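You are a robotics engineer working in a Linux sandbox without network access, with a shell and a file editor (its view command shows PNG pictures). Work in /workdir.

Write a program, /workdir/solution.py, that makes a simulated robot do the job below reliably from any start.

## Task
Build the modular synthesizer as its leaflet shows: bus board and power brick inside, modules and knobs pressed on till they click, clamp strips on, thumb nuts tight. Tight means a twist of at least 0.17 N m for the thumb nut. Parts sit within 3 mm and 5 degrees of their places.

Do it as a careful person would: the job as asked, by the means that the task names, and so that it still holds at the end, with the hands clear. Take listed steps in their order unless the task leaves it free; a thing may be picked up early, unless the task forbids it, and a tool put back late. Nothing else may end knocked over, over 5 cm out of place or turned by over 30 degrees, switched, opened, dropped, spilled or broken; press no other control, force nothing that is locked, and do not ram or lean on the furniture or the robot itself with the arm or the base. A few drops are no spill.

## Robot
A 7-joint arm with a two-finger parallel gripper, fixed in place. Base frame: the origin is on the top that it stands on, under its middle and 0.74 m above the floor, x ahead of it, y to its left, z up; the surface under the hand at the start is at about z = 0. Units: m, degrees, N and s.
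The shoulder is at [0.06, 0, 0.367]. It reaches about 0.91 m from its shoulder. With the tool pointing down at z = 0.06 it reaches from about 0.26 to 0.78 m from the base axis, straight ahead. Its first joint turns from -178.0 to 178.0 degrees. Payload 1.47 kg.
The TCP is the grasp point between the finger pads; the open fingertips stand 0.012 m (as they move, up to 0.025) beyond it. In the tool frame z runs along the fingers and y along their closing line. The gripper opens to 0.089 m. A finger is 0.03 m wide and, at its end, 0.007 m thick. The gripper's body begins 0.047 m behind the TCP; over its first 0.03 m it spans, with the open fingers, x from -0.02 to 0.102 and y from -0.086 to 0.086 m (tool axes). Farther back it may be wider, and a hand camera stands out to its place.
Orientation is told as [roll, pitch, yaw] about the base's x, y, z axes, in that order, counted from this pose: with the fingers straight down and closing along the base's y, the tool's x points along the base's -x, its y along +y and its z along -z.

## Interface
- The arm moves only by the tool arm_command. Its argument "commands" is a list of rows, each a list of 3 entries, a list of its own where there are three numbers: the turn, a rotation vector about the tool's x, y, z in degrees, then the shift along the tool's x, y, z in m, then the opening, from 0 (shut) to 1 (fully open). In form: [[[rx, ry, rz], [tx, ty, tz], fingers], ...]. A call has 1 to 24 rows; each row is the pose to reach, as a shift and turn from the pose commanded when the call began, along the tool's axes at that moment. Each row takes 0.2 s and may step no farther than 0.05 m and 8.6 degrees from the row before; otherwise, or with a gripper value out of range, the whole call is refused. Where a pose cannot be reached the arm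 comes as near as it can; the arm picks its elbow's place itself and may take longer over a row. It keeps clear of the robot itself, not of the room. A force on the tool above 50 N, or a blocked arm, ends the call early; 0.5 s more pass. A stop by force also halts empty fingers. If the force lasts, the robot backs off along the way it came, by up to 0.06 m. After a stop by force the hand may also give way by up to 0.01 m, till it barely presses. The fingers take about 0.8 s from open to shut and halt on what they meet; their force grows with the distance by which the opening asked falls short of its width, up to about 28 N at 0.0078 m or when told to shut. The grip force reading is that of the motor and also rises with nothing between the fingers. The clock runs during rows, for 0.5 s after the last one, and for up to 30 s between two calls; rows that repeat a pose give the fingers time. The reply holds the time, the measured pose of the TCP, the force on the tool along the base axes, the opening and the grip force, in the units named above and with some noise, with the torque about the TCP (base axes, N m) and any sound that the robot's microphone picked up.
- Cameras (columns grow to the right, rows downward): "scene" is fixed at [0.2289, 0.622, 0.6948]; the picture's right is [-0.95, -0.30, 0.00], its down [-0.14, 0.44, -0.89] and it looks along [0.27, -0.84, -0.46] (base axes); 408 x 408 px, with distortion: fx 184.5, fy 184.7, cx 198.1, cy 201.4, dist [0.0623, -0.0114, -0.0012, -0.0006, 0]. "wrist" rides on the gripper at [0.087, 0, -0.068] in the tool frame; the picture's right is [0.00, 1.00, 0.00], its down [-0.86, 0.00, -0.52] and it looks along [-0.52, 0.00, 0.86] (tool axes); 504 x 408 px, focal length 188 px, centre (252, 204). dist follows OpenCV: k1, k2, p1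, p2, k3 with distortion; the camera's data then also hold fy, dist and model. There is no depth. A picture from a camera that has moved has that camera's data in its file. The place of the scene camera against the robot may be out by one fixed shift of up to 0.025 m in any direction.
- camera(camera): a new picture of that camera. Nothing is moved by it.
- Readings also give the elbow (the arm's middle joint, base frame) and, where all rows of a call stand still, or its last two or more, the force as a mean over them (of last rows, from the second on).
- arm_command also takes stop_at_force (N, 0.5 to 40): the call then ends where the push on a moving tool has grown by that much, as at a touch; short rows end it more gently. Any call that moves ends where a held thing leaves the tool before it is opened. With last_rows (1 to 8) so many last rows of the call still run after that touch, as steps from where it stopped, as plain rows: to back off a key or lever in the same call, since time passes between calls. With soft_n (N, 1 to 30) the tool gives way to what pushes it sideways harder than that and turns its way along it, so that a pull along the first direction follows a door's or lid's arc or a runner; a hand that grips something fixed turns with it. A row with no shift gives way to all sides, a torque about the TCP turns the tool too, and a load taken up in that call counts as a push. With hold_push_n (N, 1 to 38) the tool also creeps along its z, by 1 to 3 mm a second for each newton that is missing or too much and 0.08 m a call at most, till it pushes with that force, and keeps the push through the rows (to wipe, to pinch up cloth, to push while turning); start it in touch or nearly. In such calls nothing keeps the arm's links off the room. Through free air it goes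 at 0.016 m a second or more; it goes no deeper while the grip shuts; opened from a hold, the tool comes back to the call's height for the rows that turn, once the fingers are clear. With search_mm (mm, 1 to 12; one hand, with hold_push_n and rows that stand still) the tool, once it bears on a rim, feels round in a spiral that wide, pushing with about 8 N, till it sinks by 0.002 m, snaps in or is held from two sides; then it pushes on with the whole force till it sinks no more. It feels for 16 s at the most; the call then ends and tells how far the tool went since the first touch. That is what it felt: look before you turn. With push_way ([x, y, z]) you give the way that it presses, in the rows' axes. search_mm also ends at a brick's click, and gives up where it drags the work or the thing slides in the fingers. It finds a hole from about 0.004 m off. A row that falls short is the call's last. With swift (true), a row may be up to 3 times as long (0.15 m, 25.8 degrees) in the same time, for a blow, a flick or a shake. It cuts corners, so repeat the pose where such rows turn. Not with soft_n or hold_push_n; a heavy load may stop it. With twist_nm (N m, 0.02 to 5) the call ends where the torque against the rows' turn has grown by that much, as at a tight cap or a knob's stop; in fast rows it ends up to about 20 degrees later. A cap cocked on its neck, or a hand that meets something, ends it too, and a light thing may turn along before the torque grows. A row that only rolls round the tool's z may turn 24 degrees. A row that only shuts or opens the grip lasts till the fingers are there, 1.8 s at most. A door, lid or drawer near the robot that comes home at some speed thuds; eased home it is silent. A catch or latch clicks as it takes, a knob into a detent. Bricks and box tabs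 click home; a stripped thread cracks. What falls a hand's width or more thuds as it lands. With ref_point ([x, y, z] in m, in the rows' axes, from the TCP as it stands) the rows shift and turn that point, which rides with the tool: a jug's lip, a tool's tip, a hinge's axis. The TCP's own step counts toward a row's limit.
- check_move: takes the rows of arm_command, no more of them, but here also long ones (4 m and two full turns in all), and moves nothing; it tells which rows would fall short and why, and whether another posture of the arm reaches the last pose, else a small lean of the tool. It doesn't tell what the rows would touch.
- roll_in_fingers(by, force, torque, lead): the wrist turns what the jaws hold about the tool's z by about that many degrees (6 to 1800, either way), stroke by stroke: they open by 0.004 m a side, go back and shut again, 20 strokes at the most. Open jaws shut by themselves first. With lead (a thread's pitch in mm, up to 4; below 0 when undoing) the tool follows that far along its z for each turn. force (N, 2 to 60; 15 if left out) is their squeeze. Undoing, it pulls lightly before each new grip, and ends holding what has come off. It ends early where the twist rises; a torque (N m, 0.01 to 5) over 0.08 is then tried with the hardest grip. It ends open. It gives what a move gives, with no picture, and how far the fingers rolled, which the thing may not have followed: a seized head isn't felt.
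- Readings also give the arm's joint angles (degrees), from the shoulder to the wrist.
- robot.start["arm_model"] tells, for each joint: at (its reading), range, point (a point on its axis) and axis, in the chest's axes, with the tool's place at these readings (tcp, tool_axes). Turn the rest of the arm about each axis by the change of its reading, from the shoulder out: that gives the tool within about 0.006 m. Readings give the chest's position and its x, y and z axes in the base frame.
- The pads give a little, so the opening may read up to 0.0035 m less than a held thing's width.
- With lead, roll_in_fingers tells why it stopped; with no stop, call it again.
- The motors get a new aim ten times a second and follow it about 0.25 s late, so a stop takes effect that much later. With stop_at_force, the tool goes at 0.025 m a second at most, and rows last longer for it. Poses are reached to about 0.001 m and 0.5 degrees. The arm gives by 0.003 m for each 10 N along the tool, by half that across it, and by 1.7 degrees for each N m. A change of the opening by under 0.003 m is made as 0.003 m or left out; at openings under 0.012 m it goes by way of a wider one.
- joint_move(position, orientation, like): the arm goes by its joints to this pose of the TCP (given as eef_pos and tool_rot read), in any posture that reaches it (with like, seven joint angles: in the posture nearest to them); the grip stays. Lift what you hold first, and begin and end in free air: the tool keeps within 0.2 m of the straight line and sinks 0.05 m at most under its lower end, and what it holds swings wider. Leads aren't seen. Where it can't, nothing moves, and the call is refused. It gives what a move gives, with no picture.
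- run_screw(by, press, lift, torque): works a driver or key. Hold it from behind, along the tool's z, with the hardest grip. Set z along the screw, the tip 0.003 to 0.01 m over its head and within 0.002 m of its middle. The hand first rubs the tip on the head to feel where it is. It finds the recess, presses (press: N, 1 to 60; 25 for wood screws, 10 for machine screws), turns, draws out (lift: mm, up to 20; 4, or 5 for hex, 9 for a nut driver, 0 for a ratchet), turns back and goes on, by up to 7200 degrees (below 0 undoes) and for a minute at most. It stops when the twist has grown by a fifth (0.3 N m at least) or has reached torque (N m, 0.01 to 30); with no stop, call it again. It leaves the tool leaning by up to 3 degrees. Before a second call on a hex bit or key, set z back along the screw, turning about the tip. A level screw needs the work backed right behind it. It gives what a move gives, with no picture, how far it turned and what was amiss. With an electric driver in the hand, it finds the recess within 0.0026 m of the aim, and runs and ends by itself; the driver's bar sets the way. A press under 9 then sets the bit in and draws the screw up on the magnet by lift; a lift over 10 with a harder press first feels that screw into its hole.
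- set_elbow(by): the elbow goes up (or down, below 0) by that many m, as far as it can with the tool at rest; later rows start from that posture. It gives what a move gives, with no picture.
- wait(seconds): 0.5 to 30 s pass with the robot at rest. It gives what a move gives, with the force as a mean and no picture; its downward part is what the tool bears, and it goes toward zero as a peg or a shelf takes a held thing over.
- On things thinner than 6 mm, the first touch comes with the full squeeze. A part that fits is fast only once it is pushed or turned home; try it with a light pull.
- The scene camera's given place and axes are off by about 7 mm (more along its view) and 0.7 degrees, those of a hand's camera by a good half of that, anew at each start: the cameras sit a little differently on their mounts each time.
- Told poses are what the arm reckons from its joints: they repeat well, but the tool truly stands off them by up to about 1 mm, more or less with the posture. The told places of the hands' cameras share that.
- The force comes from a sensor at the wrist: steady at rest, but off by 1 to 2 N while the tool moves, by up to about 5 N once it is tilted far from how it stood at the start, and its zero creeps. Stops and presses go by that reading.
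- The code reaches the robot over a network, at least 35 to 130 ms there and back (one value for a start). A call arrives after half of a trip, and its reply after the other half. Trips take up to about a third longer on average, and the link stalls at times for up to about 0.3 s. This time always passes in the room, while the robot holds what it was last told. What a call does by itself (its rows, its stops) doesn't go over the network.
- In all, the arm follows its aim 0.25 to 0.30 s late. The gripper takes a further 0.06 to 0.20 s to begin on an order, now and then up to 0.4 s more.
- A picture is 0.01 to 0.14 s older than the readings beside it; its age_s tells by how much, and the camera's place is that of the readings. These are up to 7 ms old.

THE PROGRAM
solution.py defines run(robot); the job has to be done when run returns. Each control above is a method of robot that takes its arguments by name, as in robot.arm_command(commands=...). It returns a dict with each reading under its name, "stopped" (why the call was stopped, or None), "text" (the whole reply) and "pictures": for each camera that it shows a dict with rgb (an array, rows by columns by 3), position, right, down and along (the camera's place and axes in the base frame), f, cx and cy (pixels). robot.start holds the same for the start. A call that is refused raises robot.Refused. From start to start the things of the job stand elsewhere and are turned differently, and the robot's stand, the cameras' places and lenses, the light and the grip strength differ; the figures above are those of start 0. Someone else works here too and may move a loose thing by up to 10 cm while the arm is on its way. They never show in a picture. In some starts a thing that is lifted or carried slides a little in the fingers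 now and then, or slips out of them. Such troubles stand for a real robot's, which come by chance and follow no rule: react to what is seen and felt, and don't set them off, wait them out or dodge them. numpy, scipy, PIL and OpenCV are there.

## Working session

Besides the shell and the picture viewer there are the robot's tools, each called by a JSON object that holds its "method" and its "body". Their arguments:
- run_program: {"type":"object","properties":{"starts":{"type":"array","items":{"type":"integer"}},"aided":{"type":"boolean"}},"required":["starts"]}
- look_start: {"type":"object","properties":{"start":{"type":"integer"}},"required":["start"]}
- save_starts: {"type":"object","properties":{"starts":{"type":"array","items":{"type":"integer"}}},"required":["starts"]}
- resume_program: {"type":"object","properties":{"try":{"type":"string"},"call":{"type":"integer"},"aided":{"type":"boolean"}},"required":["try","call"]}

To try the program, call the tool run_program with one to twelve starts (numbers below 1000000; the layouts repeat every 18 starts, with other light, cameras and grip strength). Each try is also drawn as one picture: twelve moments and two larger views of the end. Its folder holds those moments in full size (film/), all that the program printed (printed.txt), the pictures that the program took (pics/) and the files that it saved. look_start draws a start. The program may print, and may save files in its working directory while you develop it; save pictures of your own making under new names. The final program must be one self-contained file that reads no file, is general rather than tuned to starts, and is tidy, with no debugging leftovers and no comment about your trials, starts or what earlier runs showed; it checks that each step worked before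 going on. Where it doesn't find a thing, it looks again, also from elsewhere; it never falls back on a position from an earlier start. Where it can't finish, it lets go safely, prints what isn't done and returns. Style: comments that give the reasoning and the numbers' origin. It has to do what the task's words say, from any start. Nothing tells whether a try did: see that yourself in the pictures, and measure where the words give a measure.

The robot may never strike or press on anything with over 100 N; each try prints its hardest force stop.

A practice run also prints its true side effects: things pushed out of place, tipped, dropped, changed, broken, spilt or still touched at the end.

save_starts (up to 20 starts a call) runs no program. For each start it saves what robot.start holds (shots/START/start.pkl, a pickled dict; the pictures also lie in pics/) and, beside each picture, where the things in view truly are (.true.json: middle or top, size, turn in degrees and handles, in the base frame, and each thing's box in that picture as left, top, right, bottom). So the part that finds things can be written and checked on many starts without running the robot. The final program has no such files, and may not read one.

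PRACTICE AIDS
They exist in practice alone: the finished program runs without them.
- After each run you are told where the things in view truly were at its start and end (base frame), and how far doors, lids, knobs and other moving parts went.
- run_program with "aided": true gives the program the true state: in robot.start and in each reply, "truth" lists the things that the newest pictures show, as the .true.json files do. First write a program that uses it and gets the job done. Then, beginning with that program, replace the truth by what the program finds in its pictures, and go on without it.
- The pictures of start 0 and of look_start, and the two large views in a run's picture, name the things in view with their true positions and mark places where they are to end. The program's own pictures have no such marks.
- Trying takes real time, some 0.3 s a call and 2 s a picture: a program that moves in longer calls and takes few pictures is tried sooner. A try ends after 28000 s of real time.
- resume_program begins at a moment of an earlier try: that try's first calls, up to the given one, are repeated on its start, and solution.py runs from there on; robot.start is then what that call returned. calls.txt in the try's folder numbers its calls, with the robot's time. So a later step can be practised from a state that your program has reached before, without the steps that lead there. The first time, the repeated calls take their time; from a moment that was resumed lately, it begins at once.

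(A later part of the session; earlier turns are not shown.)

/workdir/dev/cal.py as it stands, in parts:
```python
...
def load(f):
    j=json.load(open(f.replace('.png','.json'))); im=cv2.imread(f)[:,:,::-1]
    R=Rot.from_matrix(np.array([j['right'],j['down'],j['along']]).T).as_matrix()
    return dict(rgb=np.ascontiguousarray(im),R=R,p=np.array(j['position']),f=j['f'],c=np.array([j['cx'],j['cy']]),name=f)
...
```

```bash
cd /workdir; cat dev/src/10_head.py dev/src/20_arm.py
```

```text
"""Builds the modular synthesizer in the order of its leaflet."""
import cv2
import numpy as np
from scipy.spatial.transform import Rotation

MM = 1e-3
UP = np.array([0.0, 0.0, 1.0])


class Trouble(Exception):
    """A step did not work out; the caller may look again and repeat it."""


# ----------------------------------------------------------------------------------------------
# Poses: 4 x 4 matrices with lengths in mm. Angles are in degrees.
# ----------------------------------------------------------------------------------------------

def pose(axes=np.eye(3), place=(0, 0, 0)):
    T = np.eye(4)
    T[:3, :3], T[:3, 3] = axes, place
    return T


def shift(x=0.0, y=0.0, z=0.0):
    return pose(place=(x, y, z))


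def turn(x=0.0, y=0.0, z=0.0):
    return pose(Rotation.from_rotvec([x, y, z], degrees=True).as_matrix())


def inv(T):
    return pose(T[:3, :3].T, -T[:3, :3].T @ T[:3, 3])


def apply(T, points):
    return np.asarray(points, float) @ T[:3, :3].T + T[:3, 3]


def turn_of(T):
    return Rotation.from_matrix(T[:3, :3]).as_rotvec(degrees=True)


def yaw_of(T):
    return np.degrees(np.arctan2(T[1, 0], T[0, 0]))


def tilt_of(T):
    return np.degrees(np.arccos(np.clip(T[2, 2], -1, 1)))


def wrap(angle):
    return (angle + 180) % 360 - 180


def norm(v):
    return np.linalg.norm(v, axis=-1)


def unit(v):
    return v / np.maximum(norm(v), 1e-9)[..., None]


def gap(A, B):
    """Distance and angle between two poses."""
    return norm(A[:3, 3] - B[:3, 3]), norm(turn_of(inv(A) @ B))


def at_height(T, z):
    return shift(z=z - T[2, 3]) @ T


# ----------------------------------------------------------------------------------------------
# The arm
# ----------------------------------------------------------------------------------------------

DOWN = turn(y=180)          # the tool's axes at roll = pitch = yaw = 0
FULL_OPENING = 89.0


def tip_reach(width):
    """How far the fingertips stand beyond the TCP: they swing on 55 mm links, from 12 mm
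    when open to 25 mm when nearly shut."""
    return np.sqrt(55.0 ** 2 - (width / 2 - 9.0) ** 2) - 30.0


def hand(heading, lean=0.0):
    """The tool pointing down with its camera on the side `heading`, leaning about the jaws'
    closing line so that the fingers point `lean` degrees toward the camera's side."""
    return turn(z=heading + 180) @ DOWN @ turn(y=lean)


class Kinematics:
    """The chain of joints told in robot.start, to judge reach and to pick postures."""

    def __init__(self, start):
        model = start["arm_model"]
        chest = pose(np.array(start["chest axes"]).T, np.array(start["chest position"]) / MM)
        self.zero = np.radians(model["at"])
        self.limits = np.radians(model["range"])
        self.points = apply(chest, np.array(model["point"]) / MM)
        self.axes = unit(np.array(model["axis"]) @ chest[:3, :3].T)
        axes = Rotation.from_matrix(np.array(model["tool_axes"]).T).as_matrix()
        self.tool = chest @ pose(axes, np.array(model["tcp"]) / MM)

    def polar(self, T):
        """Distance and bearing of a pose from the first joint's axis."""
        x, y = T[:2, 3] - self.points[0, :2]
        return np.hypot(x, y), np.degrees(np.arctan2(y, x))

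    def forward(self, q):
        T, points, axes = np.eye(4), [], []
        turns = Rotation.from_rotvec(self.axes * (q - self.zero)[:, None]).as_matrix()
        for R, point, axis in zip(turns, self.points, self.axes):
            points.append(apply(T, point))
            axes.append(T[:3, :3] @ axis)
            T = T @ pose(R, point - R @ point)
        return T @ self.tool, np.array(points), np.array(axes)

    def posture(self, T):
        """Joint angles for T with the elbow up, or None where a joint would be near its end."""
        low, high = self.limits[:, 0] + np.radians(6), self.limits[:, 1] - np.radians(6)
        low[3] = np.radians(14)     # straighter than this the elbow gains under 5 mm and locks up
        bearing = self.polar(T)[1]
        q = np.radians([bearing, 15, 0, 110, 0, 55, wrap(bearing - yaw_of(T))])
        mobility = np.array([1, 1, 0.3, 1, 1, 1, 1])    # joint 3 would swing the elbow sideways
        lever = 300.0                                    # mm per radian, to weigh turns with shifts
        for _ in range(60):
            tool, points, axes = self.forward(q)
            error = np.r_[T[:3, 3] - tool[:3, 3], lever * np.radians(turn_of(T @ inv(tool)))]
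            if norm(error) < 0.3:
                return np.degrees(q)
            J = np.r_[np.cross(axes, tool[:3, 3] - points).T, lever * axes.T] * mobility
            step = mobility * (J.T @ np.linalg.solve(J @ J.T + 25 * np.eye(6), error))
            q = np.clip(q + step * min(1, 0.3 / np.abs(step).max()), low, high)
        return None


class Arm:
    """Moves the tool to poses in the base frame and keeps the newest readings."""

    def __init__(self, robot):
        self.robot = robot
        self.kin = Kinematics(robot.start)
        self.opening = FULL_OPENING
        self._read(robot.start)

    def _read(self, reply):
        axes = Rotation.from_euler("xyz", reply["tool_rot"], degrees=True).as_matrix()
        self.tool = pose(axes, np.array(reply["eef_pos"]) / MM) @ DOWN
        self.aim = self.tool
        self.width = reply["width"] / MM
        self.force = np.array(reply["ft_force"])
        self.joints = np.array(reply["joint angles"])
        self.stopped = bool(reply["stopped"])
        self.heard = str(reply.get("heard", ""))
        self.reply = reply

    def _send(self, poses, **options):
        """Rows count from the pose last commanded. That is not told and the readings scatter
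        round it by some 0.3 mm, so it is carried along here and only eased toward them."""
        steps = [inv(self.aim) @ T for T in poses]
        rows = [[turn_of(step).round(4).tolist(), (step[:3, 3] * MM).round(6).tolist(),
                 float(self.opening / FULL_OPENING)] for step in steps]
        self._read(self.robot.arm_command(commands=rows, **options))
        distance, angle = gap(self.tool, poses[-1])
        arrived = distance < 2.0 and angle < 1.5 and not self.stopped
        if arrived and "hold_push_n" not in options:
            error = inv(poses[-1]) @ self.tool
            self.aim = poses[-1] @ shift(*0.25 * error[:3, 3]) @ turn(*0.25 * turn_of(error))
        return arrived

    def _between(self, start, goal, step):
        distance, angle = gap(start, goal)
        count = int(max(distance / step, angle / 8.0)) + 1
        way = inv(start) @ goal
        return [start @ shift(*way[:3, 3] * s) @ turn(*turn_of(way) * s)
                for s in np.arange(1, count + 1) / count]

    def through(self, goals, step=40.0, **options):
        """Straight lines through the goals. True if the last one was reached."""
        poses = [self.aim]
        for goal in goals:
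            poses += self._between(poses[-1], goal, step)
        return all(self._send(poses[k:k + 24], **options) for k in range(1, len(poses), 24))

    def slide(self, way, step=30.0, **options):
        """A pure shift, which leaves the tool's bearing exactly as it is."""
        return self.through([shift(*way) @ self.aim], step, **options)

    def grip(self, opening):
        self.opening = opening
        self._send([self.aim] * 2)

    def swing(self, goal):
        """Goes by the joints into the elbow-up posture at the goal."""
        angles = Rotation.from_matrix((goal @ DOWN)[:3, :3]).as_euler("xyz", degrees=True)
        self._read(self.robot.joint_move(position=(goal[:3, 3] * MM).tolist(), orientation=angles.tolist(),
                                         like=self.kin.posture(goal).tolist()))

    def travel(self, goal, height):
        """Up to the height, across and down to the goal. The way across follows a blend of the
        two postures, so it turns the wrist the way round that it can go."""
        start = at_height(self.aim, max(height, self.aim[2, 3]))
        end = at_height(goal, max(height, goal[2, 3]))
        first, last = np.radians(self.joints), self.kin.posture(end)
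        if last is None:
            raise Trouble("a pose is out of reach")
        count = int(max(gap(start, end)[0] / 38, np.abs(last - self.joints).max() / 15)) + 1
        way = []
        for s in np.arange(1, count) / count:
            T = self.kin.forward(first + s * (np.radians(last) - first))[0]
            way.append(at_height(T, start[2, 3] + s * (end[2, 3] - start[2, 3])))
        lift = [start] if start[2, 3] > self.aim[2, 3] + 1 else []
        return self.through(lift + way + [end, goal, goal], 48.0)
```

```bash
cd /workdir; cat dev/src/30_vision.py; cat dev/vt.py; cat dev/exp.py; cat /tmp/t.py
```

```text
# ----------------------------------------------------------------------------------------------
# Seeing: wire models of the things are matched to the edges in the hand camera's pictures
# ----------------------------------------------------------------------------------------------

# What changes on stepping over an edge into a thing, as weights on relative red, green and blue.
# Weights that sum to zero see a hue and are blind to shadows.
ANY = (0, 0, 0)
BRIGHTER = (0.58, 0.58, 0.58)
DARKER = (-0.58, -0.58, -0.58)
GREENER = (-1.0, 1.2, -0.2)
GOLDEN = (0.7, 0.5, -1.2)

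# Middle and half width of the hue in degrees, then the least and most saturation.
COLOURS = {"red": (0, 16, 0.22, 1), "yellow": (47, 12, 0.42, 1), "blue": (221, 18, 0.33, 1),
           "green": (140, 32, 0.27, 1), "brass": (42, 20, 0.42, 1), "walnut": (15, 24, 0.2, 0.75),
           "grey": (0, 180, 0, 0.3)}


def has_colour(rgb, name):
    hue, width, least, most = COLOURS[name]
    hsv = cv2.cvtColor(rgb.reshape(-1, 1, 3), cv2.COLOR_RGB2HSV).reshape(rgb.shape)
    return (np.abs(wrap(hsv[..., 0] - hue)) <= width) & (hsv[..., 1] >= least) & (hsv[..., 1] <= most)


def box(x, y, z):
    """A block as its least and greatest corner. A single number stands for plus and minus that."""
    return np.array([(-v, v) if np.isscalar(v) else sorted(v) for v in (x, y, z)], float).T


def blocked(eye, points, blocks):
    """Which points lie behind one of the blocks, seen from the eye."""
    if not len(blocks):
        return np.zeros(len(points), bool)
    ray = (points - eye)[:, None, None, :]
    t = (np.asarray(blocks) - eye) / np.where(np.abs(ray) < 1e-9, 1e-9, ray)
    enter, leave = t.min(2).max(2), t.max(2).min(2)
    return ((enter < leave) & (enter < 1) & (leave > 0)).any(1)


def gripper_blocks(width, margin=0.0):
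    """The gripper's bulk in the tool frame: fingers, their knuckles and the body."""
    tip, half = tip_reach(width), width / 2
    blocks = [box((-40, 22), 60, (-140, -47))]
    for side in (-1, 1):
        blocks += [box(15, (side * half, side * (half + 11)), (tip - 38, tip)),
                   box(17, (side * half, side * (half + 26)), (tip - 50, tip - 36)),
                   box(19, (side * half, side * (half + 42)), (-60, tip - 48))]
    return np.array(blocks) + np.array([[-margin], [margin]])


class Shape:
    """Wire model of a thing, with its origin under its middle.

    Every edge sample is a row of seven vectors: its place, the edge's direction, the way into
    the thing, the colour key, the normals of the two faces that meet there, and a last one whose
    first entry says that the edge shows only where it is part of the outline."""

    def __init__(self, top, symmetry):
        self.top = top              # height of the face that is searched for
        self.symmetry = symmetry    # the turn after which it looks the same; 0 if round
        self.samples = np.zeros((0, 7, 3))
        self.blocks, self.barrels, self.paints = [], [], []

    def _add(self, place, along, inward, key, face, other, outline=False):
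        rows = np.broadcast_arrays(place, along, inward, key, face, other, (outline, 0, 0))
        self.samples = np.concatenate([self.samples, np.stack(rows, 1)])

    def edge(self, a, b, inward, key=ANY, face=UP, other=UP, outline=False, spacing=4.0):
        a, b = np.array(a, float), np.array(b, float)
        count = max(2, round(norm(b - a) / spacing))
        s = np.linspace(1.5, norm(b - a) - 1.5, count)[:, None]
        self._add(a + s * unit(b - a), unit(b - a), inward, key, face, other, outline)

    def rectangle(self, x, y, z, key=ANY, face=UP, **style):
        (x0, y0, _), (x1, y1, _) = box(x, y, 0)
        corners = np.array([(x0, y0, z), (x1, y0, z), (x1, y1, z), (x0, y1, z)])
        for a, b in zip(corners, np.roll(corners, -1, 0)):
            inward = np.cross(UP, unit(b - a))
            self.edge(a, b, inward + 0.5 * (UP - face), key, face, -inward, **style)

    def cuboid(self, x, y, z, key, spacing=4.0):
        """A block that shows only by its outline."""
        (x0, y0, z0), (x1, y1, z1) = block = box(x, y, z)
        self.blocks.append(block)
        self.rectangle(x, y, z1, key, outline=True, spacing=spacing)
        self.rectangle(x, y, z0, key, -UP, outline=True, spacing=spacing)
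        for px, sx in ((x0, -1), (x1, 1)):
            for py, sy in ((y0, -1), (y1, 1)):
                self.edge((px, py, z0), (px, py, z1), (-sx, -sy, 0), key, (sx, 0, 0), (0, sy, 0), True, spacing)

    def ring(self, x, y, z, radius, key=ANY, face=UP, taper=None, count=12):
        """A circle on a face or, with the taper of the wall that ends in it, a barrel's rim."""
        angle = np.arange(count) * 2 * np.pi / count
        out = np.stack([np.cos(angle), np.sin(angle), 0 * angle], 1)
        wall = face if taper is None else out + taper * UP
        inward = -out if taper is None else -out - face
        self._add((x, y, z) + radius * out, np.cross(UP, out), inward, key, face, wall, taper is not None)

    def barrel(self, height, foot, head, key):
        taper = (foot - head) / height
        self.barrels.append((height, foot, taper, key))
        self.ring(0, 0, 0, foot, key, -UP, taper, 24)
        self.ring(0, 0, height, head, key, UP, taper, 24)

    def paint(self, colour, xs, ys, z):
        self.paints.append((colour, np.array([(x, y, z) for x in xs for y in ys], float)))

    def seen_from(self, eye):
        """The edge samples that an eye at this place, in the thing's frame, can see."""
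        rows = self.samples
        facing = (rows[:, 4:6] * (eye - rows[:, :1])).sum(2) > 0
        rows = rows[np.where(rows[:, 6, 0] > 0, facing[:, 0] != facing[:, 1], facing.any(1))]
        rows = rows[~blocked(eye, rows[:, 0], [b + [[0.4], [-0.4]] for b in self.blocks]), :4]
        for height, foot, taper, key in self.barrels:
            cosine = (foot - taper * eye[2]) / max(norm(eye[:2]), 1e-6)
            if abs(cosine) < 1:
                for angle in np.arctan2(eye[1], eye[0]) + np.array([-1, 1]) * np.arccos(cosine):
                    out = np.array([np.cos(angle), np.sin(angle), 0])
                    side = [[(foot - taper * z) * out + z * UP, unit(UP - taper * out), -out, key]
                            for z in np.linspace(2, height - 2, 5)]
                    rows = np.concatenate([rows, side])
        return rows


class Camera:
    """How the hand camera truly sits against its told pose; found by calibration."""

    def __init__(self):
        self.error = np.eye(4)


class View:
    """One picture of the hand camera, with the tool's pose and opening at that moment."""

    def __init__(self, picture, camera, tool, width):
        self.image = np.asarray(picture["rgb"], np.float32)
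        self.camera, self.tool, self.width = camera, tool, width
        axes = np.array([picture[name] for name in ("right", "down", "along")]).T
        self.told = pose(Rotation.from_matrix(axes).as_matrix(), np.array(picture["position"]) / MM)
        self.focal = picture["f"]
        self.centre = np.array([picture["cx"], picture["cy"]]) - 0.5    # pixel 0 spans 0 to 1
        self.cover = []     # pairs of pose and blocks: other things that hide part of the view

    @property
    def pose(self):
        return self.told @ self.camera.error

    def project(self, points, T=np.eye(4)):
        q = apply(inv(self.pose) @ T, points)
        return self.centre + self.focal * q[..., :2] / np.maximum(q[..., 2:], 1.0)

    def sample(self, pixels):
        grid = pixels.reshape(len(pixels), -1, 2).astype(np.float32)
        colours = cv2.remap(self.image, grid, None, cv2.INTER_CUBIC, borderMode=cv2.BORDER_REPLICATE)
        return np.clip(colours, 0, 255).reshape(pixels.shape[:-1] + (3,))

    def shows(self, points, T=np.eye(4)):
        """Which points are inside the picture and not behind the gripper or other cover."""
        pixels = self.project(points, T)
        seen = ((pixels > 3) & (pixels < np.array(self.image.shape[1::-1]) - 4)).all(1)
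        for frame, blocks in [(self.tool, gripper_blocks(self.width, 0.5))] + self.cover:
            eye = apply(inv(frame), self.pose[:3, 3])
            seen[seen] = ~blocked(eye, apply(inv(frame) @ T, points[seen]), blocks)
        return seen

    def edges(self, shape, T, reach):
        """Looks for each visible model edge within `reach` pixels along its normal. Gives the
        model points, their normals in the picture, the pixels found and how clear each edge is."""
        rows = shape.seen_from(apply(inv(T), self.pose[:3, 3]))
        rows = rows[self.shows(rows[:, 0], T)]
        if not len(rows):
            return np.zeros((0, 3)), np.zeros((0, 2)), np.zeros((0, 2)), np.zeros(0)
        points, keys = rows[:, 0], rows[:, 3]
        pixels = self.project(points, T)
        along = unit(self.project(points + rows[:, 1], T) - pixels)
        normal = along[:, ::-1] * (1, -1)
        normal *= np.sign(((self.project(points + rows[:, 2], T) - pixels) * normal).sum(1))[:, None]
        s = np.arange(-np.ceil(2 * reach) - 3, np.ceil(2 * reach) + 4) / 2
        lines = pixels[:, None] + s[:, None] * normal[:, None]
        profile = sum(self.sample(lines + k * along[:, None]) for k in (-1.2, 0, 1.2)) / 3
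        # Dividing by the local colour makes an edge in shadow count as much as one in the light;
        # the 15 grey levels keep the grain of black surfaces from counting.
        slope = (profile[:, 3:] - profile[:, :-3]) / (profile.mean(1, keepdims=True) + 15)
        s = (s[3:] + s[:-3]) / 2
        strength = np.where(keys.any(1)[:, None], (slope * keys[:, None]).sum(2), norm(slope))
        left, mid, right = strength[:, :-2], strength[:, 1:-1], strength[:, 2:]
        peak = np.where((mid >= left) & (mid > right), np.maximum(mid, 0), 0)
        best = (np.sqrt(peak) * np.exp(-(s[1:-1] / reach) ** 2)).argmax(1)
        pick = np.arange(len(best)), best
        bend = np.maximum(2 * mid[pick] - left[pick] - right[pick], 1e-6)
        offset = s[1:-1][best] + 0.25 * np.clip((right[pick] - left[pick]) / bend, -1, 1)
        clear = peak[pick] ** 2 / (peak[pick] ** 2 + 0.1 ** 2)
        return points, normal, pixels + offset[:, None] * normal, clear

    def support(self, shape, T):
        """From 0 to 1: how well the picture bears out the shape at this pose."""
        points, _, found, clear = self.edges(shape, T, 2.0)
        if len(points) < 12:
            return 0.0
        score = np.mean(clear * np.exp(-(norm(found - self.project(points, T)) / 1.1) ** 4))
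        eye = apply(inv(T), self.pose[:3, 3])
        for colour, spots in shape.paints:
            spots = spots[self.shows(spots, T) & ~blocked(eye, spots + 0.5 * UP, shape.blocks)]
            if len(spots):
                score *= min(1.0, has_colour(self.sample(self.project(spots, T)), colour).mean() / 0.6)
        return score

    def plan(self, T, half, step):
        """The plane z = 0 of the frame T as if seen square on, and which of it is in sight."""
        x, y = (np.arange(-round(h / step), round(h / step) + 1) * step for h in half)
        points = np.stack(np.broadcast_arrays(x[None], y[:, None], 0.0), 2)
        coarse = points[::3, ::3]
        seen = self.shows(coarse.reshape(-1, 3), T).reshape(coarse.shape[:2]).astype(np.float32)
        seen = cv2.resize(seen, points.shape[1::-1]) > 0.99
        return self.sample(self.project(points, T)), seen, points


def nudge(change):
    return shift(*change[:3]) @ turn(*change[3:])


def fit(views, shape, T, slack, reach=3.0, camera=None):
    """Refines the pose T to match the edges in all views. `slack` holds how far it may be off
    along and about its own axes. With a camera, that camera's error is fitted along with it."""
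    slack = np.r_[slack, (6, 6, 6, 0.7, 0.7, 0.7) if camera else ()]    # the mount's told scatter
    probes = np.eye(6) * 0.01
    change = np.zeros(len(slack))
    for span in np.r_[np.geomspace(reach, 1.5, 4 + int(reach)), 1.5, 1.5]:
        matches = [(view, *view.edges(shape, T, span)) for view in views]
        rows, misses, weights = [], [], []
        for view, points, normal, found, clear in matches:
            pixels = view.project(points, T)
            frames = [T @ nudge(probe) for probe in probes]
            if camera:
                frames += [view.pose @ nudge(-probe) @ inv(view.pose) @ T for probe in probes]
            rows.append(np.stack([((view.project(points, F) - pixels) * normal).sum(1) for F in frames], 1) / 0.01)
            misses.append(((found - pixels) * normal).sum(1))
            weights.append(clear)
        J, miss, clear = np.concatenate(rows), np.concatenate(misses), np.concatenate(weights)
        step = np.zeros(len(slack))
        for scale in span * np.array([0.8, 0.5, 0.35]):
            weight = clear / (1 + ((miss - J @ step) / scale) ** 2) / scale ** 2
            step = np.linalg.solve(J.T * weight @ J + np.diag(slack ** -2.0),
                                   J.T @ (weight * miss) - change / slack ** 2)
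        change += step
        T = T @ nudge(step[:6])
        if camera:
            camera.error = camera.error @ nudge(step[6:])
    return T


def sightings(view, shape, centre, radius, rest, count):
    """Poses near `centre` at which the shape might lie as it does at the pose `rest`, best first.

    The picture is mapped on the level of the shape's upper edges. There those edges are a rigid
    pattern, so all places are tried at once by correlation, for one turn after the other."""
    rows = shape.seen_from(apply(inv(rest), 1e5 * UP + (1, 2, 0)))
    points, along, inward = apply(rest, rows[:, 0]), rows[:, 1] @ rest[:3, :3].T, rows[:, 2] @ rest[:3, :3].T
    level = apply(rest, shape.top * UP)[2]
    keep = (np.abs(points[:, 2] - level) < 2.5 + 20 * np.sin(np.radians(tilt_of(rest)))) & (np.abs(along[:, 2]) < 0.8)
    points, keys = points[keep, :2], rows[keep, 3]
    normal = unit(along[keep, 1::-1] * (1, -1))
    normal *= np.sign((normal * inward[keep, :2]).sum(1))[:, None]
    size = norm(points).max()
    step = max((view.pose[2, 3] - level) / view.focal, size / 60, (radius + size) / 220)
    image, seen, grid = view.plan(shift(centre[0], centre[1], level), [radius + size] * 2, step)
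    smooth = cv2.GaussianBlur(image, (0, 0), 0.7)
    scale = seen[..., None] / (cv2.GaussianBlur(image, (0, 0), 2.5) + 15)
    slope = (cv2.Sobel(smooth, -1, 1, 0) + 1j * cv2.Sobel(smooth, -1, 0, 1)) * scale / 4
    # Gradients are complex numbers. Squared, they no longer tell which side is the brighter.
    fields = []
    for key in np.unique(keys, axis=0):
        field = slope @ key if key.any() else (slope ** 2).sum(2)
        field = field / (np.abs(field) + (0.12 if key.any() else 0.12 ** 2))
        mine = (keys == key).all(1)
        fields.append((cv2.GaussianBlur(np.dstack([field.real, field.imag]).astype(np.float32), (0, 0), 0.8),
                       points[mine] @ (1, 1j), normal[mine] @ (1, 1j), 1 if key.any() else 2))
    paints = [(has_colour(smooth, colour) & seen, apply(rest, spots)[:, :2] @ (1, 1j))
              for colour, spots in shape.paints]

    def correlate(field, places, weights):
        half = int(size / step) + 2
        kernel = np.zeros((2 * half + 1, 2 * half + 1), np.float32)
        index = np.clip(np.round(np.array([places.imag, places.real]) / step).astype(int), -half, half) + half
        np.add.at(kernel, tuple(index), weights)
        return cv2.filter2D(field.astype(np.float32), -1, kernel, borderType=cv2.BORDER_CONSTANT)

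    best, best_yaw = np.zeros(seen.shape), np.zeros(seen.shape)
    period = shape.symmetry if tilt_of(rest) < 1 else 360
    for yaw in np.arange(0, max(period, 1e-3), np.degrees(2.2 * step / size)):
        spin, score = np.exp(1j * np.radians(yaw)), 0
        for field, places, normals, power in fields:
            wanted = (normals * spin) ** power / len(points)
            score += correlate(field[..., 0], places * spin, wanted.real)
            score += correlate(field[..., 1], places * spin, wanted.imag)
        for mask, spots in paints:
            score *= np.minimum(1, correlate(mask, spots * spin, 1 / len(spots)) / 0.6)
        best_yaw[score > best] = yaw
        best = np.maximum(best, score)
    best[norm(grid) > radius] = 0
    found = []
    while len(found) < count and best.max() > 0.08:
        at = np.unravel_index(best.argmax(), best.shape)
        found.append(shift(*(grid[at][:2] + centre[:2])) @ turn(z=best_yaw[at]) @ rest)
        best[norm(grid - grid[at]) < 12] = 0
    return found
import glob,pickle,time,json,sys
for _f in sorted(glob.glob('/workdir/dev/src/[0-4]*.py')): exec(compile(open(_f).read(),_f,'exec'))
np.set_printoptions(precision=2, suppress=True, linewidth=200)
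def loadv(f,cam):
    d=pickle.load(open(f,'rb')); p=dict(d['pic']); p['rgb']=cv2.imdecode(p['rgb'],1)
    v=View(p,cam,d['tool'],d['width']); v.tag=d['tag']; v.truth=d.get('truth'); v.file=f; v.extra=d; return v
def loadrun(run,cam=None):
    cam=cam or Camera(); return [loadv(f,cam) for f in sorted(glob.glob(run+'/v[0-9]*.pkl'))],cam
def truth(start):
    tr={}
    for t in json.load(open(f'/workdir/shots/{start%18}/pics/000_scene.true.json'))['things']:
        tr.setdefault(t['name'].split()[0],[]).append(shift(*np.array(t['centre'])*1000)@turn(z=t['yaw'])@shift(z=-t['size'][2]*500))
    return tr
def draw(v,items,sc=3,crop=None,gam=1.4):
    im=cv2.resize((255*(v.image/255)**(1/gam)).astype(np.uint8),None,fx=sc,fy=sc,interpolation=cv2.INTER_CUBIC)
    for shape,T in items:
        P,n,f,c=v.edges(shape,T,2.0); u=v.project(P,T)
        for a,b,k in zip(u,f,c):
            good=k>0.5 and norm(a-b)<1
            cv2.circle(im,tuple(np.round(((a+0.5)*sc-0.5)*8).astype(int)),8,(0,255,255) if good else (255,0,255),-1,cv2.LINE_AA,3)
    if crop:
        c=(v.project(np.array([0,0,items[0][0].top/2]),items[0][1])*sc).astype(int); im=cv2.getRectSubPix(im,crop,tuple(map(float,c)))
    return im
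def sheet(ims,cols,out='/workdir/v/a.png'):
    w=max(i.shape[1] for i in ims); h=max(i.shape[0] for i in ims); M=np.zeros((h*((len(ims)+cols-1)//cols),w*cols,3),np.uint8)
    for k,i in enumerate(ims): M[h*(k//cols):h*(k//cols)+i.shape[0],w*(k%cols):w*(k%cols)+i.shape[1]]=i
    cv2.imwrite(out,M[:,:,::-1])
def geofit(make,g,obs,names,prior=1.5,iters=4):
    """fit geometry numbers g[names] of make(g) on obs=[(views,T,slack,cam)], alternating with poses"""
    g=dict(g); g0=dict(g)
    for it in range(iters):
        S=make(g); A=[];B=[]; Sd=[make({**g,n:g[n]+0.002}) for n in names]; H=np.eye(len(names))/prior**2; r=-np.array([g[n]-g0[n] for n in names])/prior**2
        for k,(views,T,slack,cam) in enumerate(obs):
            T=fit(views,S,T,slack,2.5,cam); obs[k]=(views,T,slack,cam); Js=[];ms=[];ws=[]
            for v in views:
                P,n,f,c=v.edges(S,T,2.0); u=v.project(P,T); m=((f-u)*n).sum(1); eye=apply(inv(T),v.pose[:3,3])
                cols=[]
                for D in Sd:
                    Q=D.seen_from(eye)[:,0]; d=norm(P[:,None]-Q[None]); Q=Q[d.argmin(1)]; Q=np.where(d.min(1)[:,None]<0.02,Q,P)
                    cols.append(((v.project(Q,T)-u)*n).sum(1)/0.002)
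                for p in np.eye(6)*.01: cols.append(((v.project(P,T@nudge(p))-u)*n).sum(1)/.01)
                Js.append(np.stack(cols,1)); ms.append(m); ws.append(c/(1+(m/0.5)**2)/0.25)
            J,m,w=map(np.concatenate,(Js,ms,ws)); N=len(names); F=J.T*w@J; b=J.T@(w*m); F[N:,N:]+=np.diag(np.array(slack,float)**-2)
            K=F[:N,N:]@np.linalg.inv(F[N:,N:]); H+=F[:N,:N]-K@F[N:,:N]; r+=b[:N]-K@b[N:]
        st=np.linalg.solve(H,r)
        for n,s in zip(names,st): g[n]=round(float(g[n]+s),2)
    return g
np.set_printoptions(precision=2, suppress=True, linewidth=200)
import pickle, time
STD=('time_s','eef_pos','tool_rot','ft_force','moment','width','finger_force','joint angles','elbow','joints allow','chest','mean force')
T0=time.time()
def say(tag,a,ref=None):
    r=a.reply; ex=[l[:150].replace('the force on the tool changed by as much as was asked','TOUCH').split('; the comm')[0] for l in r['text'].split('\n') if not l.startswith(STD)]
    T=a.tool if ref is None else inv(ref)@a.tool
    print(tag,r['time_s'],round(time.time()-T0),T[:3,3].round(1),'tip',round(a.tool[2,3]-tip_reach(a.width),1),'F',r['ft_force'],'w',round(a.width,1),a.joints.round().astype(int),' | '.join(ex))
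NS=[0]
def snap(a,tag):
    d=a.robot.camera(camera='wrist'); p=dict(d['pictures']['wrist']); p['rgb']=cv2.imencode('.png',p['rgb'])[1]
    NS[0]+=1; pickle.dump(dict(pic=p,tool=a.tool,width=a.width,tag=tag,truth=d.get('truth')),open(f'v{NS[0]:03d}_{tag}.pkl','wb'))
CAM=np.array([87,0,-68.])
def viewpose(a,X,height,offs=(0,-45,45,-90,90,-135,135),leans=(0,15,30,-15)):
    b=a.kin.polar(shift(*X))[1]
    for lean in leans:
        for o in offs:
            H=hand(b+o,lean); d=turn(z=b+o)[:3,0]
            cam=np.array(X,float)+UP*height+d*height*np.tan(np.radians(13-lean))
            T=shift(*(cam-H[:3,:3]@CAM))@H
            if a.kin.posture(T) is not None and a.kin.polar(T)[0]>250: return T
def look(a,X,height,tag,**k):
    T=viewpose(a,X,height,**k); ok=a.travel(T,120); say(tag+str(ok),a); snap(a,tag)
exec(open('/workdir/dev/vt.py').read())
def make(g):
    S=Shape(50,360)
    for s in (-1,1):
        S.rectangle((s*g['xi'],s*g['xo']),g['y'],g['top']); S.blocks.append(box((s*g['xi'],s*g['xo']),g['y'],(0,g['top'])))
        S.blocks.append(box(102,(s*g['wi'],s*g['ry']),(0,g['wz']))); S.blocks.append(box(102,(s*g['ri'],s*g['ry']),(0,g['rz'])))
        S.edge((-100,s*g['ri'],g['rz']),(100,s*g['ri'],g['rz']),(0,s,0),BRIGHTER,spacing=6)
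        S.edge((-100,s*g['ry'],g['rz']),(100,s*g['ry'],g['rz']),(0,-s,0),spacing=6)
        S.edge((-100,s*g['wi'],g['wz']),(100,s*g['wi'],g['wz']),(0,s,0),BRIGHTER,spacing=6)
        S.edge((s*g['fx'],-52,g['fz']),(s*g['fx'],52,g['fz']),(-s,0,0),spacing=6)
        S.ring(s*g['px'],g['py'],g['pz'],g['pr'],GOLDEN)
        for t in (-1,1): S.ring(s*g['sx'],t*g['sy'],g['sz'],g['sr'],count=8)
    S.rectangle(g['bx']+g['bw'],(g['bc']-g['by']-g['bw'],g['bc']+g['by']+g['bw']),g['bz'],BRIGHTER)
    S.rectangle(g['bx'],(g['bc']-g['by'],g['bc']+g['by']),g['bz'],DARKER)
    S.paint('walnut',(-130,-112,112,130),(-40,-20,0,20,40),50)
    return S
g=dict(xi=102,xo=140,y=72,top=50,wi=56,ry=72.5,wz=48,ri=65.5,rz=50,fx=102,fz=8,px=61,py=26,pz=13,pr=6,sx=123,sy=58,sz=68,sr=2.8,bx=26,by=19,bw=3,bc=-26,bz=12)
S=make(g); obs=[]
for s in (0,2,8,14):
    V,cam=loadrun(f'runs/007_start{s}'); C=truth(s)['synthesizer'][0]
    t=time.time(); H=sightings(V[0],S,np.array([400,-250,0]),350,np.eye(4),3); print(time.time()-t,[(gap(h,C)) for h in H])
    T=fit(V[:1],S,H[0],(20,20,10,1,1,5),4); print(gap(T,C),V[0].support(S,T))
    T=fit(V[:3],S,T,(20,20,1,.1,.1,5),4,cam); print(cam.error[:3,3],[round(v.support(S,T),2) for v in V[:8]])
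    T=fit(V[:8],S,T,(20,20,1,.1,.1,5),8,cam); print(cam.error[:3,3],[round(v.support(S,T),2) for v in V[:8]])
    T=fit(V[3:8],S,at_height(T,0),(20,20,1,.1,.1,5),3,cam); print(cam.error[:3,3],turn_of(cam.error),(inv(C)@T)[:3,3],turn_of(inv(C)@T),[round(v.support(S,T),2) for v in V[:8]])
    obs.append((V[3:8],T,(20,20,.05,.05,.05,5),cam))
obs=[(v,at_height(T,0),s,c) for v,T,s,c in obs]
g=geofit(make,g,obs,list(g),iters=6); print(g)
S=make(g)
for v,T,_,c in obs: print(c.error[:3,3],turn_of(c.error),T[:3,3],[round(x.support(S,T),2) for x in v])
pickle.dump({s:(o[3].error,o[1]) for s,o in zip((0,2,8,14),obs)},open('dev/cal007.pkl','wb'))
sheet([draw(obs[k][0][j],[(S,obs[k][1])],2,(760,560)) for k,j in ((0,0),(1,3),(2,4),(3,1))],2)
```

View /workdir/start0/pics/000_wrist.png

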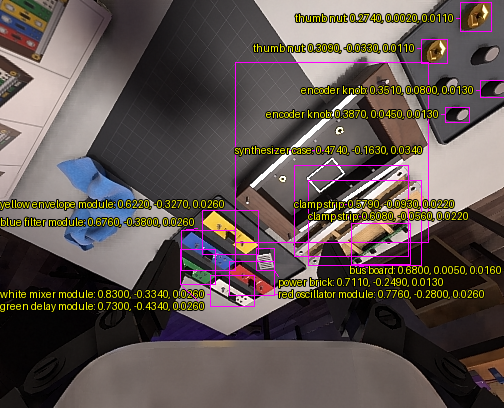

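```bash
cd /workdir; cat solution.py | tail -50; cat dev/sheet.py; ls runs/007_start0 runs/005_start7; python3 -c "
import json
for t in json.load(open('shots/0/pics/000_scene.true.json'))['things']: print(t)
"
```

```text
        start = at_height(self.aim, max(height, self.aim[2, 3]))
        end = at_height(goal, max(height, goal[2, 3]))
        first, last = np.radians(self.joints), self.kin.posture(end)
        if last is None:
            raise Trouble("a pose is out of reach")
        count = int(max(gap(start, end)[0] / 38, np.abs(last - self.joints).max() / 15)) + 1
        way = []
        for s in np.arange(1, count) / count:
            T = self.kin.forward(first + s * (np.radians(last) - first))[0]
            way.append(at_height(T, start[2, 3] + s * (end[2, 3] - start[2, 3])))
        lift = [start] if start[2, 3] > self.aim[2, 3] + 1 else []
        return self.through(lift + way + [end, goal, goal], 48.0)
np.set_printoptions(precision=2, suppress=True, linewidth=200)
import pickle, time
STD=('time_s','eef_pos','tool_rot','ft_force','moment','width','finger_force','joint angles','elbow','joints allow','chest','mean force')
T0=time.time()
def say(tag,a,ref=None):
    r=a.reply; ex=[l[:150].replace('the force on the tool changed by as much as was asked','TOUCH').split('; the comm')[0] for l in r['text'].split('\n') if not l.startswith(STD)]
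    T=a.tool if ref is None else inv(ref)@a.tool
    print(tag,r['time_s'],round(time.time()-T0),T[:3,3].round(1),'tip',round(a.tool[2,3]-tip_reach(a.width),1),'F',r['ft_force'],'w',round(a.width,1),a.joints.round().astype(int),' | '.join(ex))
NS=[0]
def snap(a,tag):
    d=a.robot.camera(camera='wrist'); p=dict(d['pictures']['wrist']); p['rgb']=cv2.imencode('.png',p['rgb'])[1]
    NS[0]+=1; pickle.dump(dict(pic=p,tool=a.tool,width=a.width,tag=tag,truth=d.get('truth')),open(f'v{NS[0]:03d}_{tag}.pkl','wb'))
CAM=np.array([87,0,-68.])
def viewpose(a,X,height,offs=(0,-45,45,-90,90,-135,135),leans=(0,15,30,-15)):
    b=a.kin.polar(shift(*X))[1]
    for lean in leans:
        for o in offs:
            H=hand(b+o,lean); d=turn(z=b+o)[:3,0]
            cam=np.array(X,float)+UP*height+d*height*np.tan(np.radians(13-lean))
            T=shift(*(cam-H[:3,:3]@CAM))@H
            if a.kin.posture(T) is not None and a.kin.polar(T)[0]>250: return T
def look(a,X,height,tag,**k):
    T=viewpose(a,X,height,**k); ok=a.travel(T,120); say(tag+str(ok),a); snap(a,tag)
def run(robot):
    a=Arm(robot); tr={}
    for t in robot.start['truth']: tr.setdefault(t['name'].split()[0],[]).append(shift(*np.array(t['centre'])*1000)@turn(z=t['yaw']))
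    C=tr['synthesizer'][0]; b=a.kin.polar(C)[1]
    a.swing(turn(z=-40)@shift(400,0,330)@hand(0,20)); say('first',a); snap(a,'over')
    for o in (-10,-70): a.travel(turn(z=o)@shift(400,0,330)@hand(0,20),200); say('over',a); snap(a,'over')
    for o in (-110,-20,70): a.travel(at_height(C,170)@hand(yaw_of(inv(C)@turn(z=b))+o),150); say('cal',a); snap(a,'cal')
    for x,l in ((90,20),(-90,0)): a.travel(at_height(C,140)@shift(x,0)@hand(-90,l),140); say('cal',a); snap(a,'cal')
    for n in ('bus','power','yellow','blue','white','clamp'): look(a,tr[n][0][:3,3],160,n)
    look(a,apply(C,[-290,-60,-10]),280,'tray')
    look(a,apply(C,[290,-30,-20]),240,'small')
    look(a,tr['encoder'][0][:3,3],160,'knob')
    look(a,tr['thumb'][0][:3,3],160,'nut')
    look(a,apply(C,[330,25,-20]),170,'nut')
    a.opening=30; look(a,apply(C,[0,200,-30]),160,'mat')
import sys,pickle,cv2,numpy as np
# sheet.py out cols scale pkl...
out,cols,sc=sys.argv[1],int(sys.argv[2]),float(sys.argv[3]); ims=[]
for f in sys.argv[4:]:
    d=pickle.load(open(f,'rb')); im=cv2.imdecode(d['pic']['rgb'],1)[:,:,::-1].copy()
    im=cv2.resize(im,None,fx=sc,fy=sc,interpolation=cv2.INTER_CUBIC if sc>1 else cv2.INTER_AREA)
    cv2.putText(im,'/'.join(f.split('/')[-2:])[4:-4],(4,im.shape[0]-6),0,0.45,(255,0,0),1); ims.append(im)
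while len(ims)%cols: ims.append(ims[0]*0)
cv2.imwrite(out,np.vstack([np.hstack(ims[i:i+cols]) for i in range(0,len(ims),cols)]))
runs/005_start7:
calls.txt
film.png
printed.txt
solution.py

runs/007_start0:
calls.txt
film
film.png
pics
printed.txt
solution.py
v001_over.pkl
v002_over.pkl
v003_over.pkl
v004_cal.pkl
v005_cal.pkl
v006_cal.pkl
v007_cal.pkl
v008_cal.pkl
v009_bus.pkl
v010_power.pkl
v011_yellow.pkl
v012_blue.pkl
v013_white.pkl
v014_clamp.pkl
v015_tray.pkl
v016_small.pkl
v017_knob.pkl
v018_nut.pkl
{'name': 'synthesizer case', 'centre': [0.474, -0.163, 0.034], 'size': [0.28, 0.145, 0.068], 'yaw': 135.0, 'tilt': 0, 'foot_top_z': [0.0, 0.068], 'box': [177, 219, 223, 262]}
{'name': 'bus board', 'centre': [0.68, 0.005, 0.016], 'size': [0.185, 0.04, 0.013], 'yaw': -38.0, 'tilt': 32, 'foot_top_z': [0.0, 0.032], 'box': [141, 240, 161, 267]}
{'name': 'power brick', 'centre': [0.711, -0.249, 0.013], 'size': [0.05, 0.036, 0.018], 'yaw': -166.0, 'tilt': 0, 'foot_top_z': [0.004, 0.022], 'box': [162, 222, 171, 227]}
{'name': 'clamp strip', 'centre': [0.608, -0.056, 0.022], 'size': [0.268, 0.016, 0.008], 'yaw': 142.0, 'tilt': 0, 'foot_top_z': [0.018, 0.026], 'box': [156, 233, 182, 263]}
{'name': 'clamp strip', 'centre': [0.579, -0.093, 0.022], 'size': [0.268, 0.016, 0.008], 'yaw': 142.0, 'tilt': 0, 'foot_top_z': [0.018, 0.026], 'box': [164, 230, 190, 259]}
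{'name': 'red oscillator module', 'centre': [0.776, -0.28, 0.026], 'size': [0.04, 0.129, 0.044], 'yaw': 135.0, 'tilt': 0, 'foot_top_z': [0.004, 0.048], 'box': [149, 215, 170, 224]}
{'name': 'blue filter module', 'centre': [0.676, -0.38, 0.026], 'size': [0.04, 0.129, 0.044], 'yaw': 135.0, 'tilt': 0, 'foot_top_z': [0.004, 0.048], 'box': [170, 210, 189, 219]}
{'name': 'yellow envelope module', 'centre': [0.622, -0.327, 0.026], 'size': [0.04, 0.129, 0.044], 'yaw': 135.0, 'tilt': 0, 'foot_top_z': [0.004, 0.048], 'box': [174, 215, 194, 224]}
{'name': 'white mixer module', 'centre': [0.83, -0.334, 0.026], 'size': [0.04, 0.129, 0.044], 'yaw': 135.0, 'tilt': 0, 'foot_top_z': [0.004, 0.048], 'box': [146, 210, 166, 219]}
{'name': 'green delay module', 'centre': [0.73, -0.434, 0.026], 'size': [0.04, 0.129, 0.044], 'yaw': 135.0, 'tilt': 0, 'foot_top_z': [0.004, 0.048], 'box': [167, 205, 185, 213]}
{'name': 'thumb nut', 'centre': [0.309, -0.033, 0.011], 'size': [0.024, 0.024, 0.014], 'yaw': 135.0, 'tilt': 0, 'foot_top_z': [0.004, 0.018], 'box': [219, 260, 225, 266]}
{'name': 'thumb nut', 'centre': [0.274, 0.002, 0.011], 'size': [0.024, 0.024, 0.014], 'yaw': 135.0, 'tilt': 0, 'foot_top_z': [0.004, 0.018], 'box': [226, 268, 231, 274]}
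{'name': 'thumb nut', 'centre': [0.238, 0.038, 0.011], 'size': [0.024, 0.024, 0.014], 'yaw': 135.0, 'tilt': 0, 'foot_top_z': [0.004, 0.018], 'box': [232, 276, 238, 282]}
{'name': 'thumb nut', 'centre': [0.203, 0.073, 0.011], 'size': [0.024, 0.024, 0.014], 'yaw': 135.0, 'tilt': 0, 'foot_top_z': [0.004, 0.018], 'box': [240, 285, 246, 292]}
{'name': 'encoder knob', 'centre': [0.387, 0.045, 0.013], 'size': [0.02, 0.02, 0.017], 'yaw': 135.0, 'tilt': 0, 'foot_top_z': [0.004, 0.021], 'box': [200, 269, 204, 276]}
{'name': 'encoder knob', 'centre': [0.351, 0.08, 0.013], 'size': [0.02, 0.02, 0.017], 'yaw': 135.0, 'tilt': 0, 'foot_top_z': [0.004, 0.021], 'box': [205, 277, 210, 284]}
```

```bash
cd /workdir; python3 dev/sheet.py v/a.png 4 1 runs/007_start0/v00{1,2,3}* runs/007_start0/v009* runs/007_start0/v01[0-7]*
```

```text
(no output)
```

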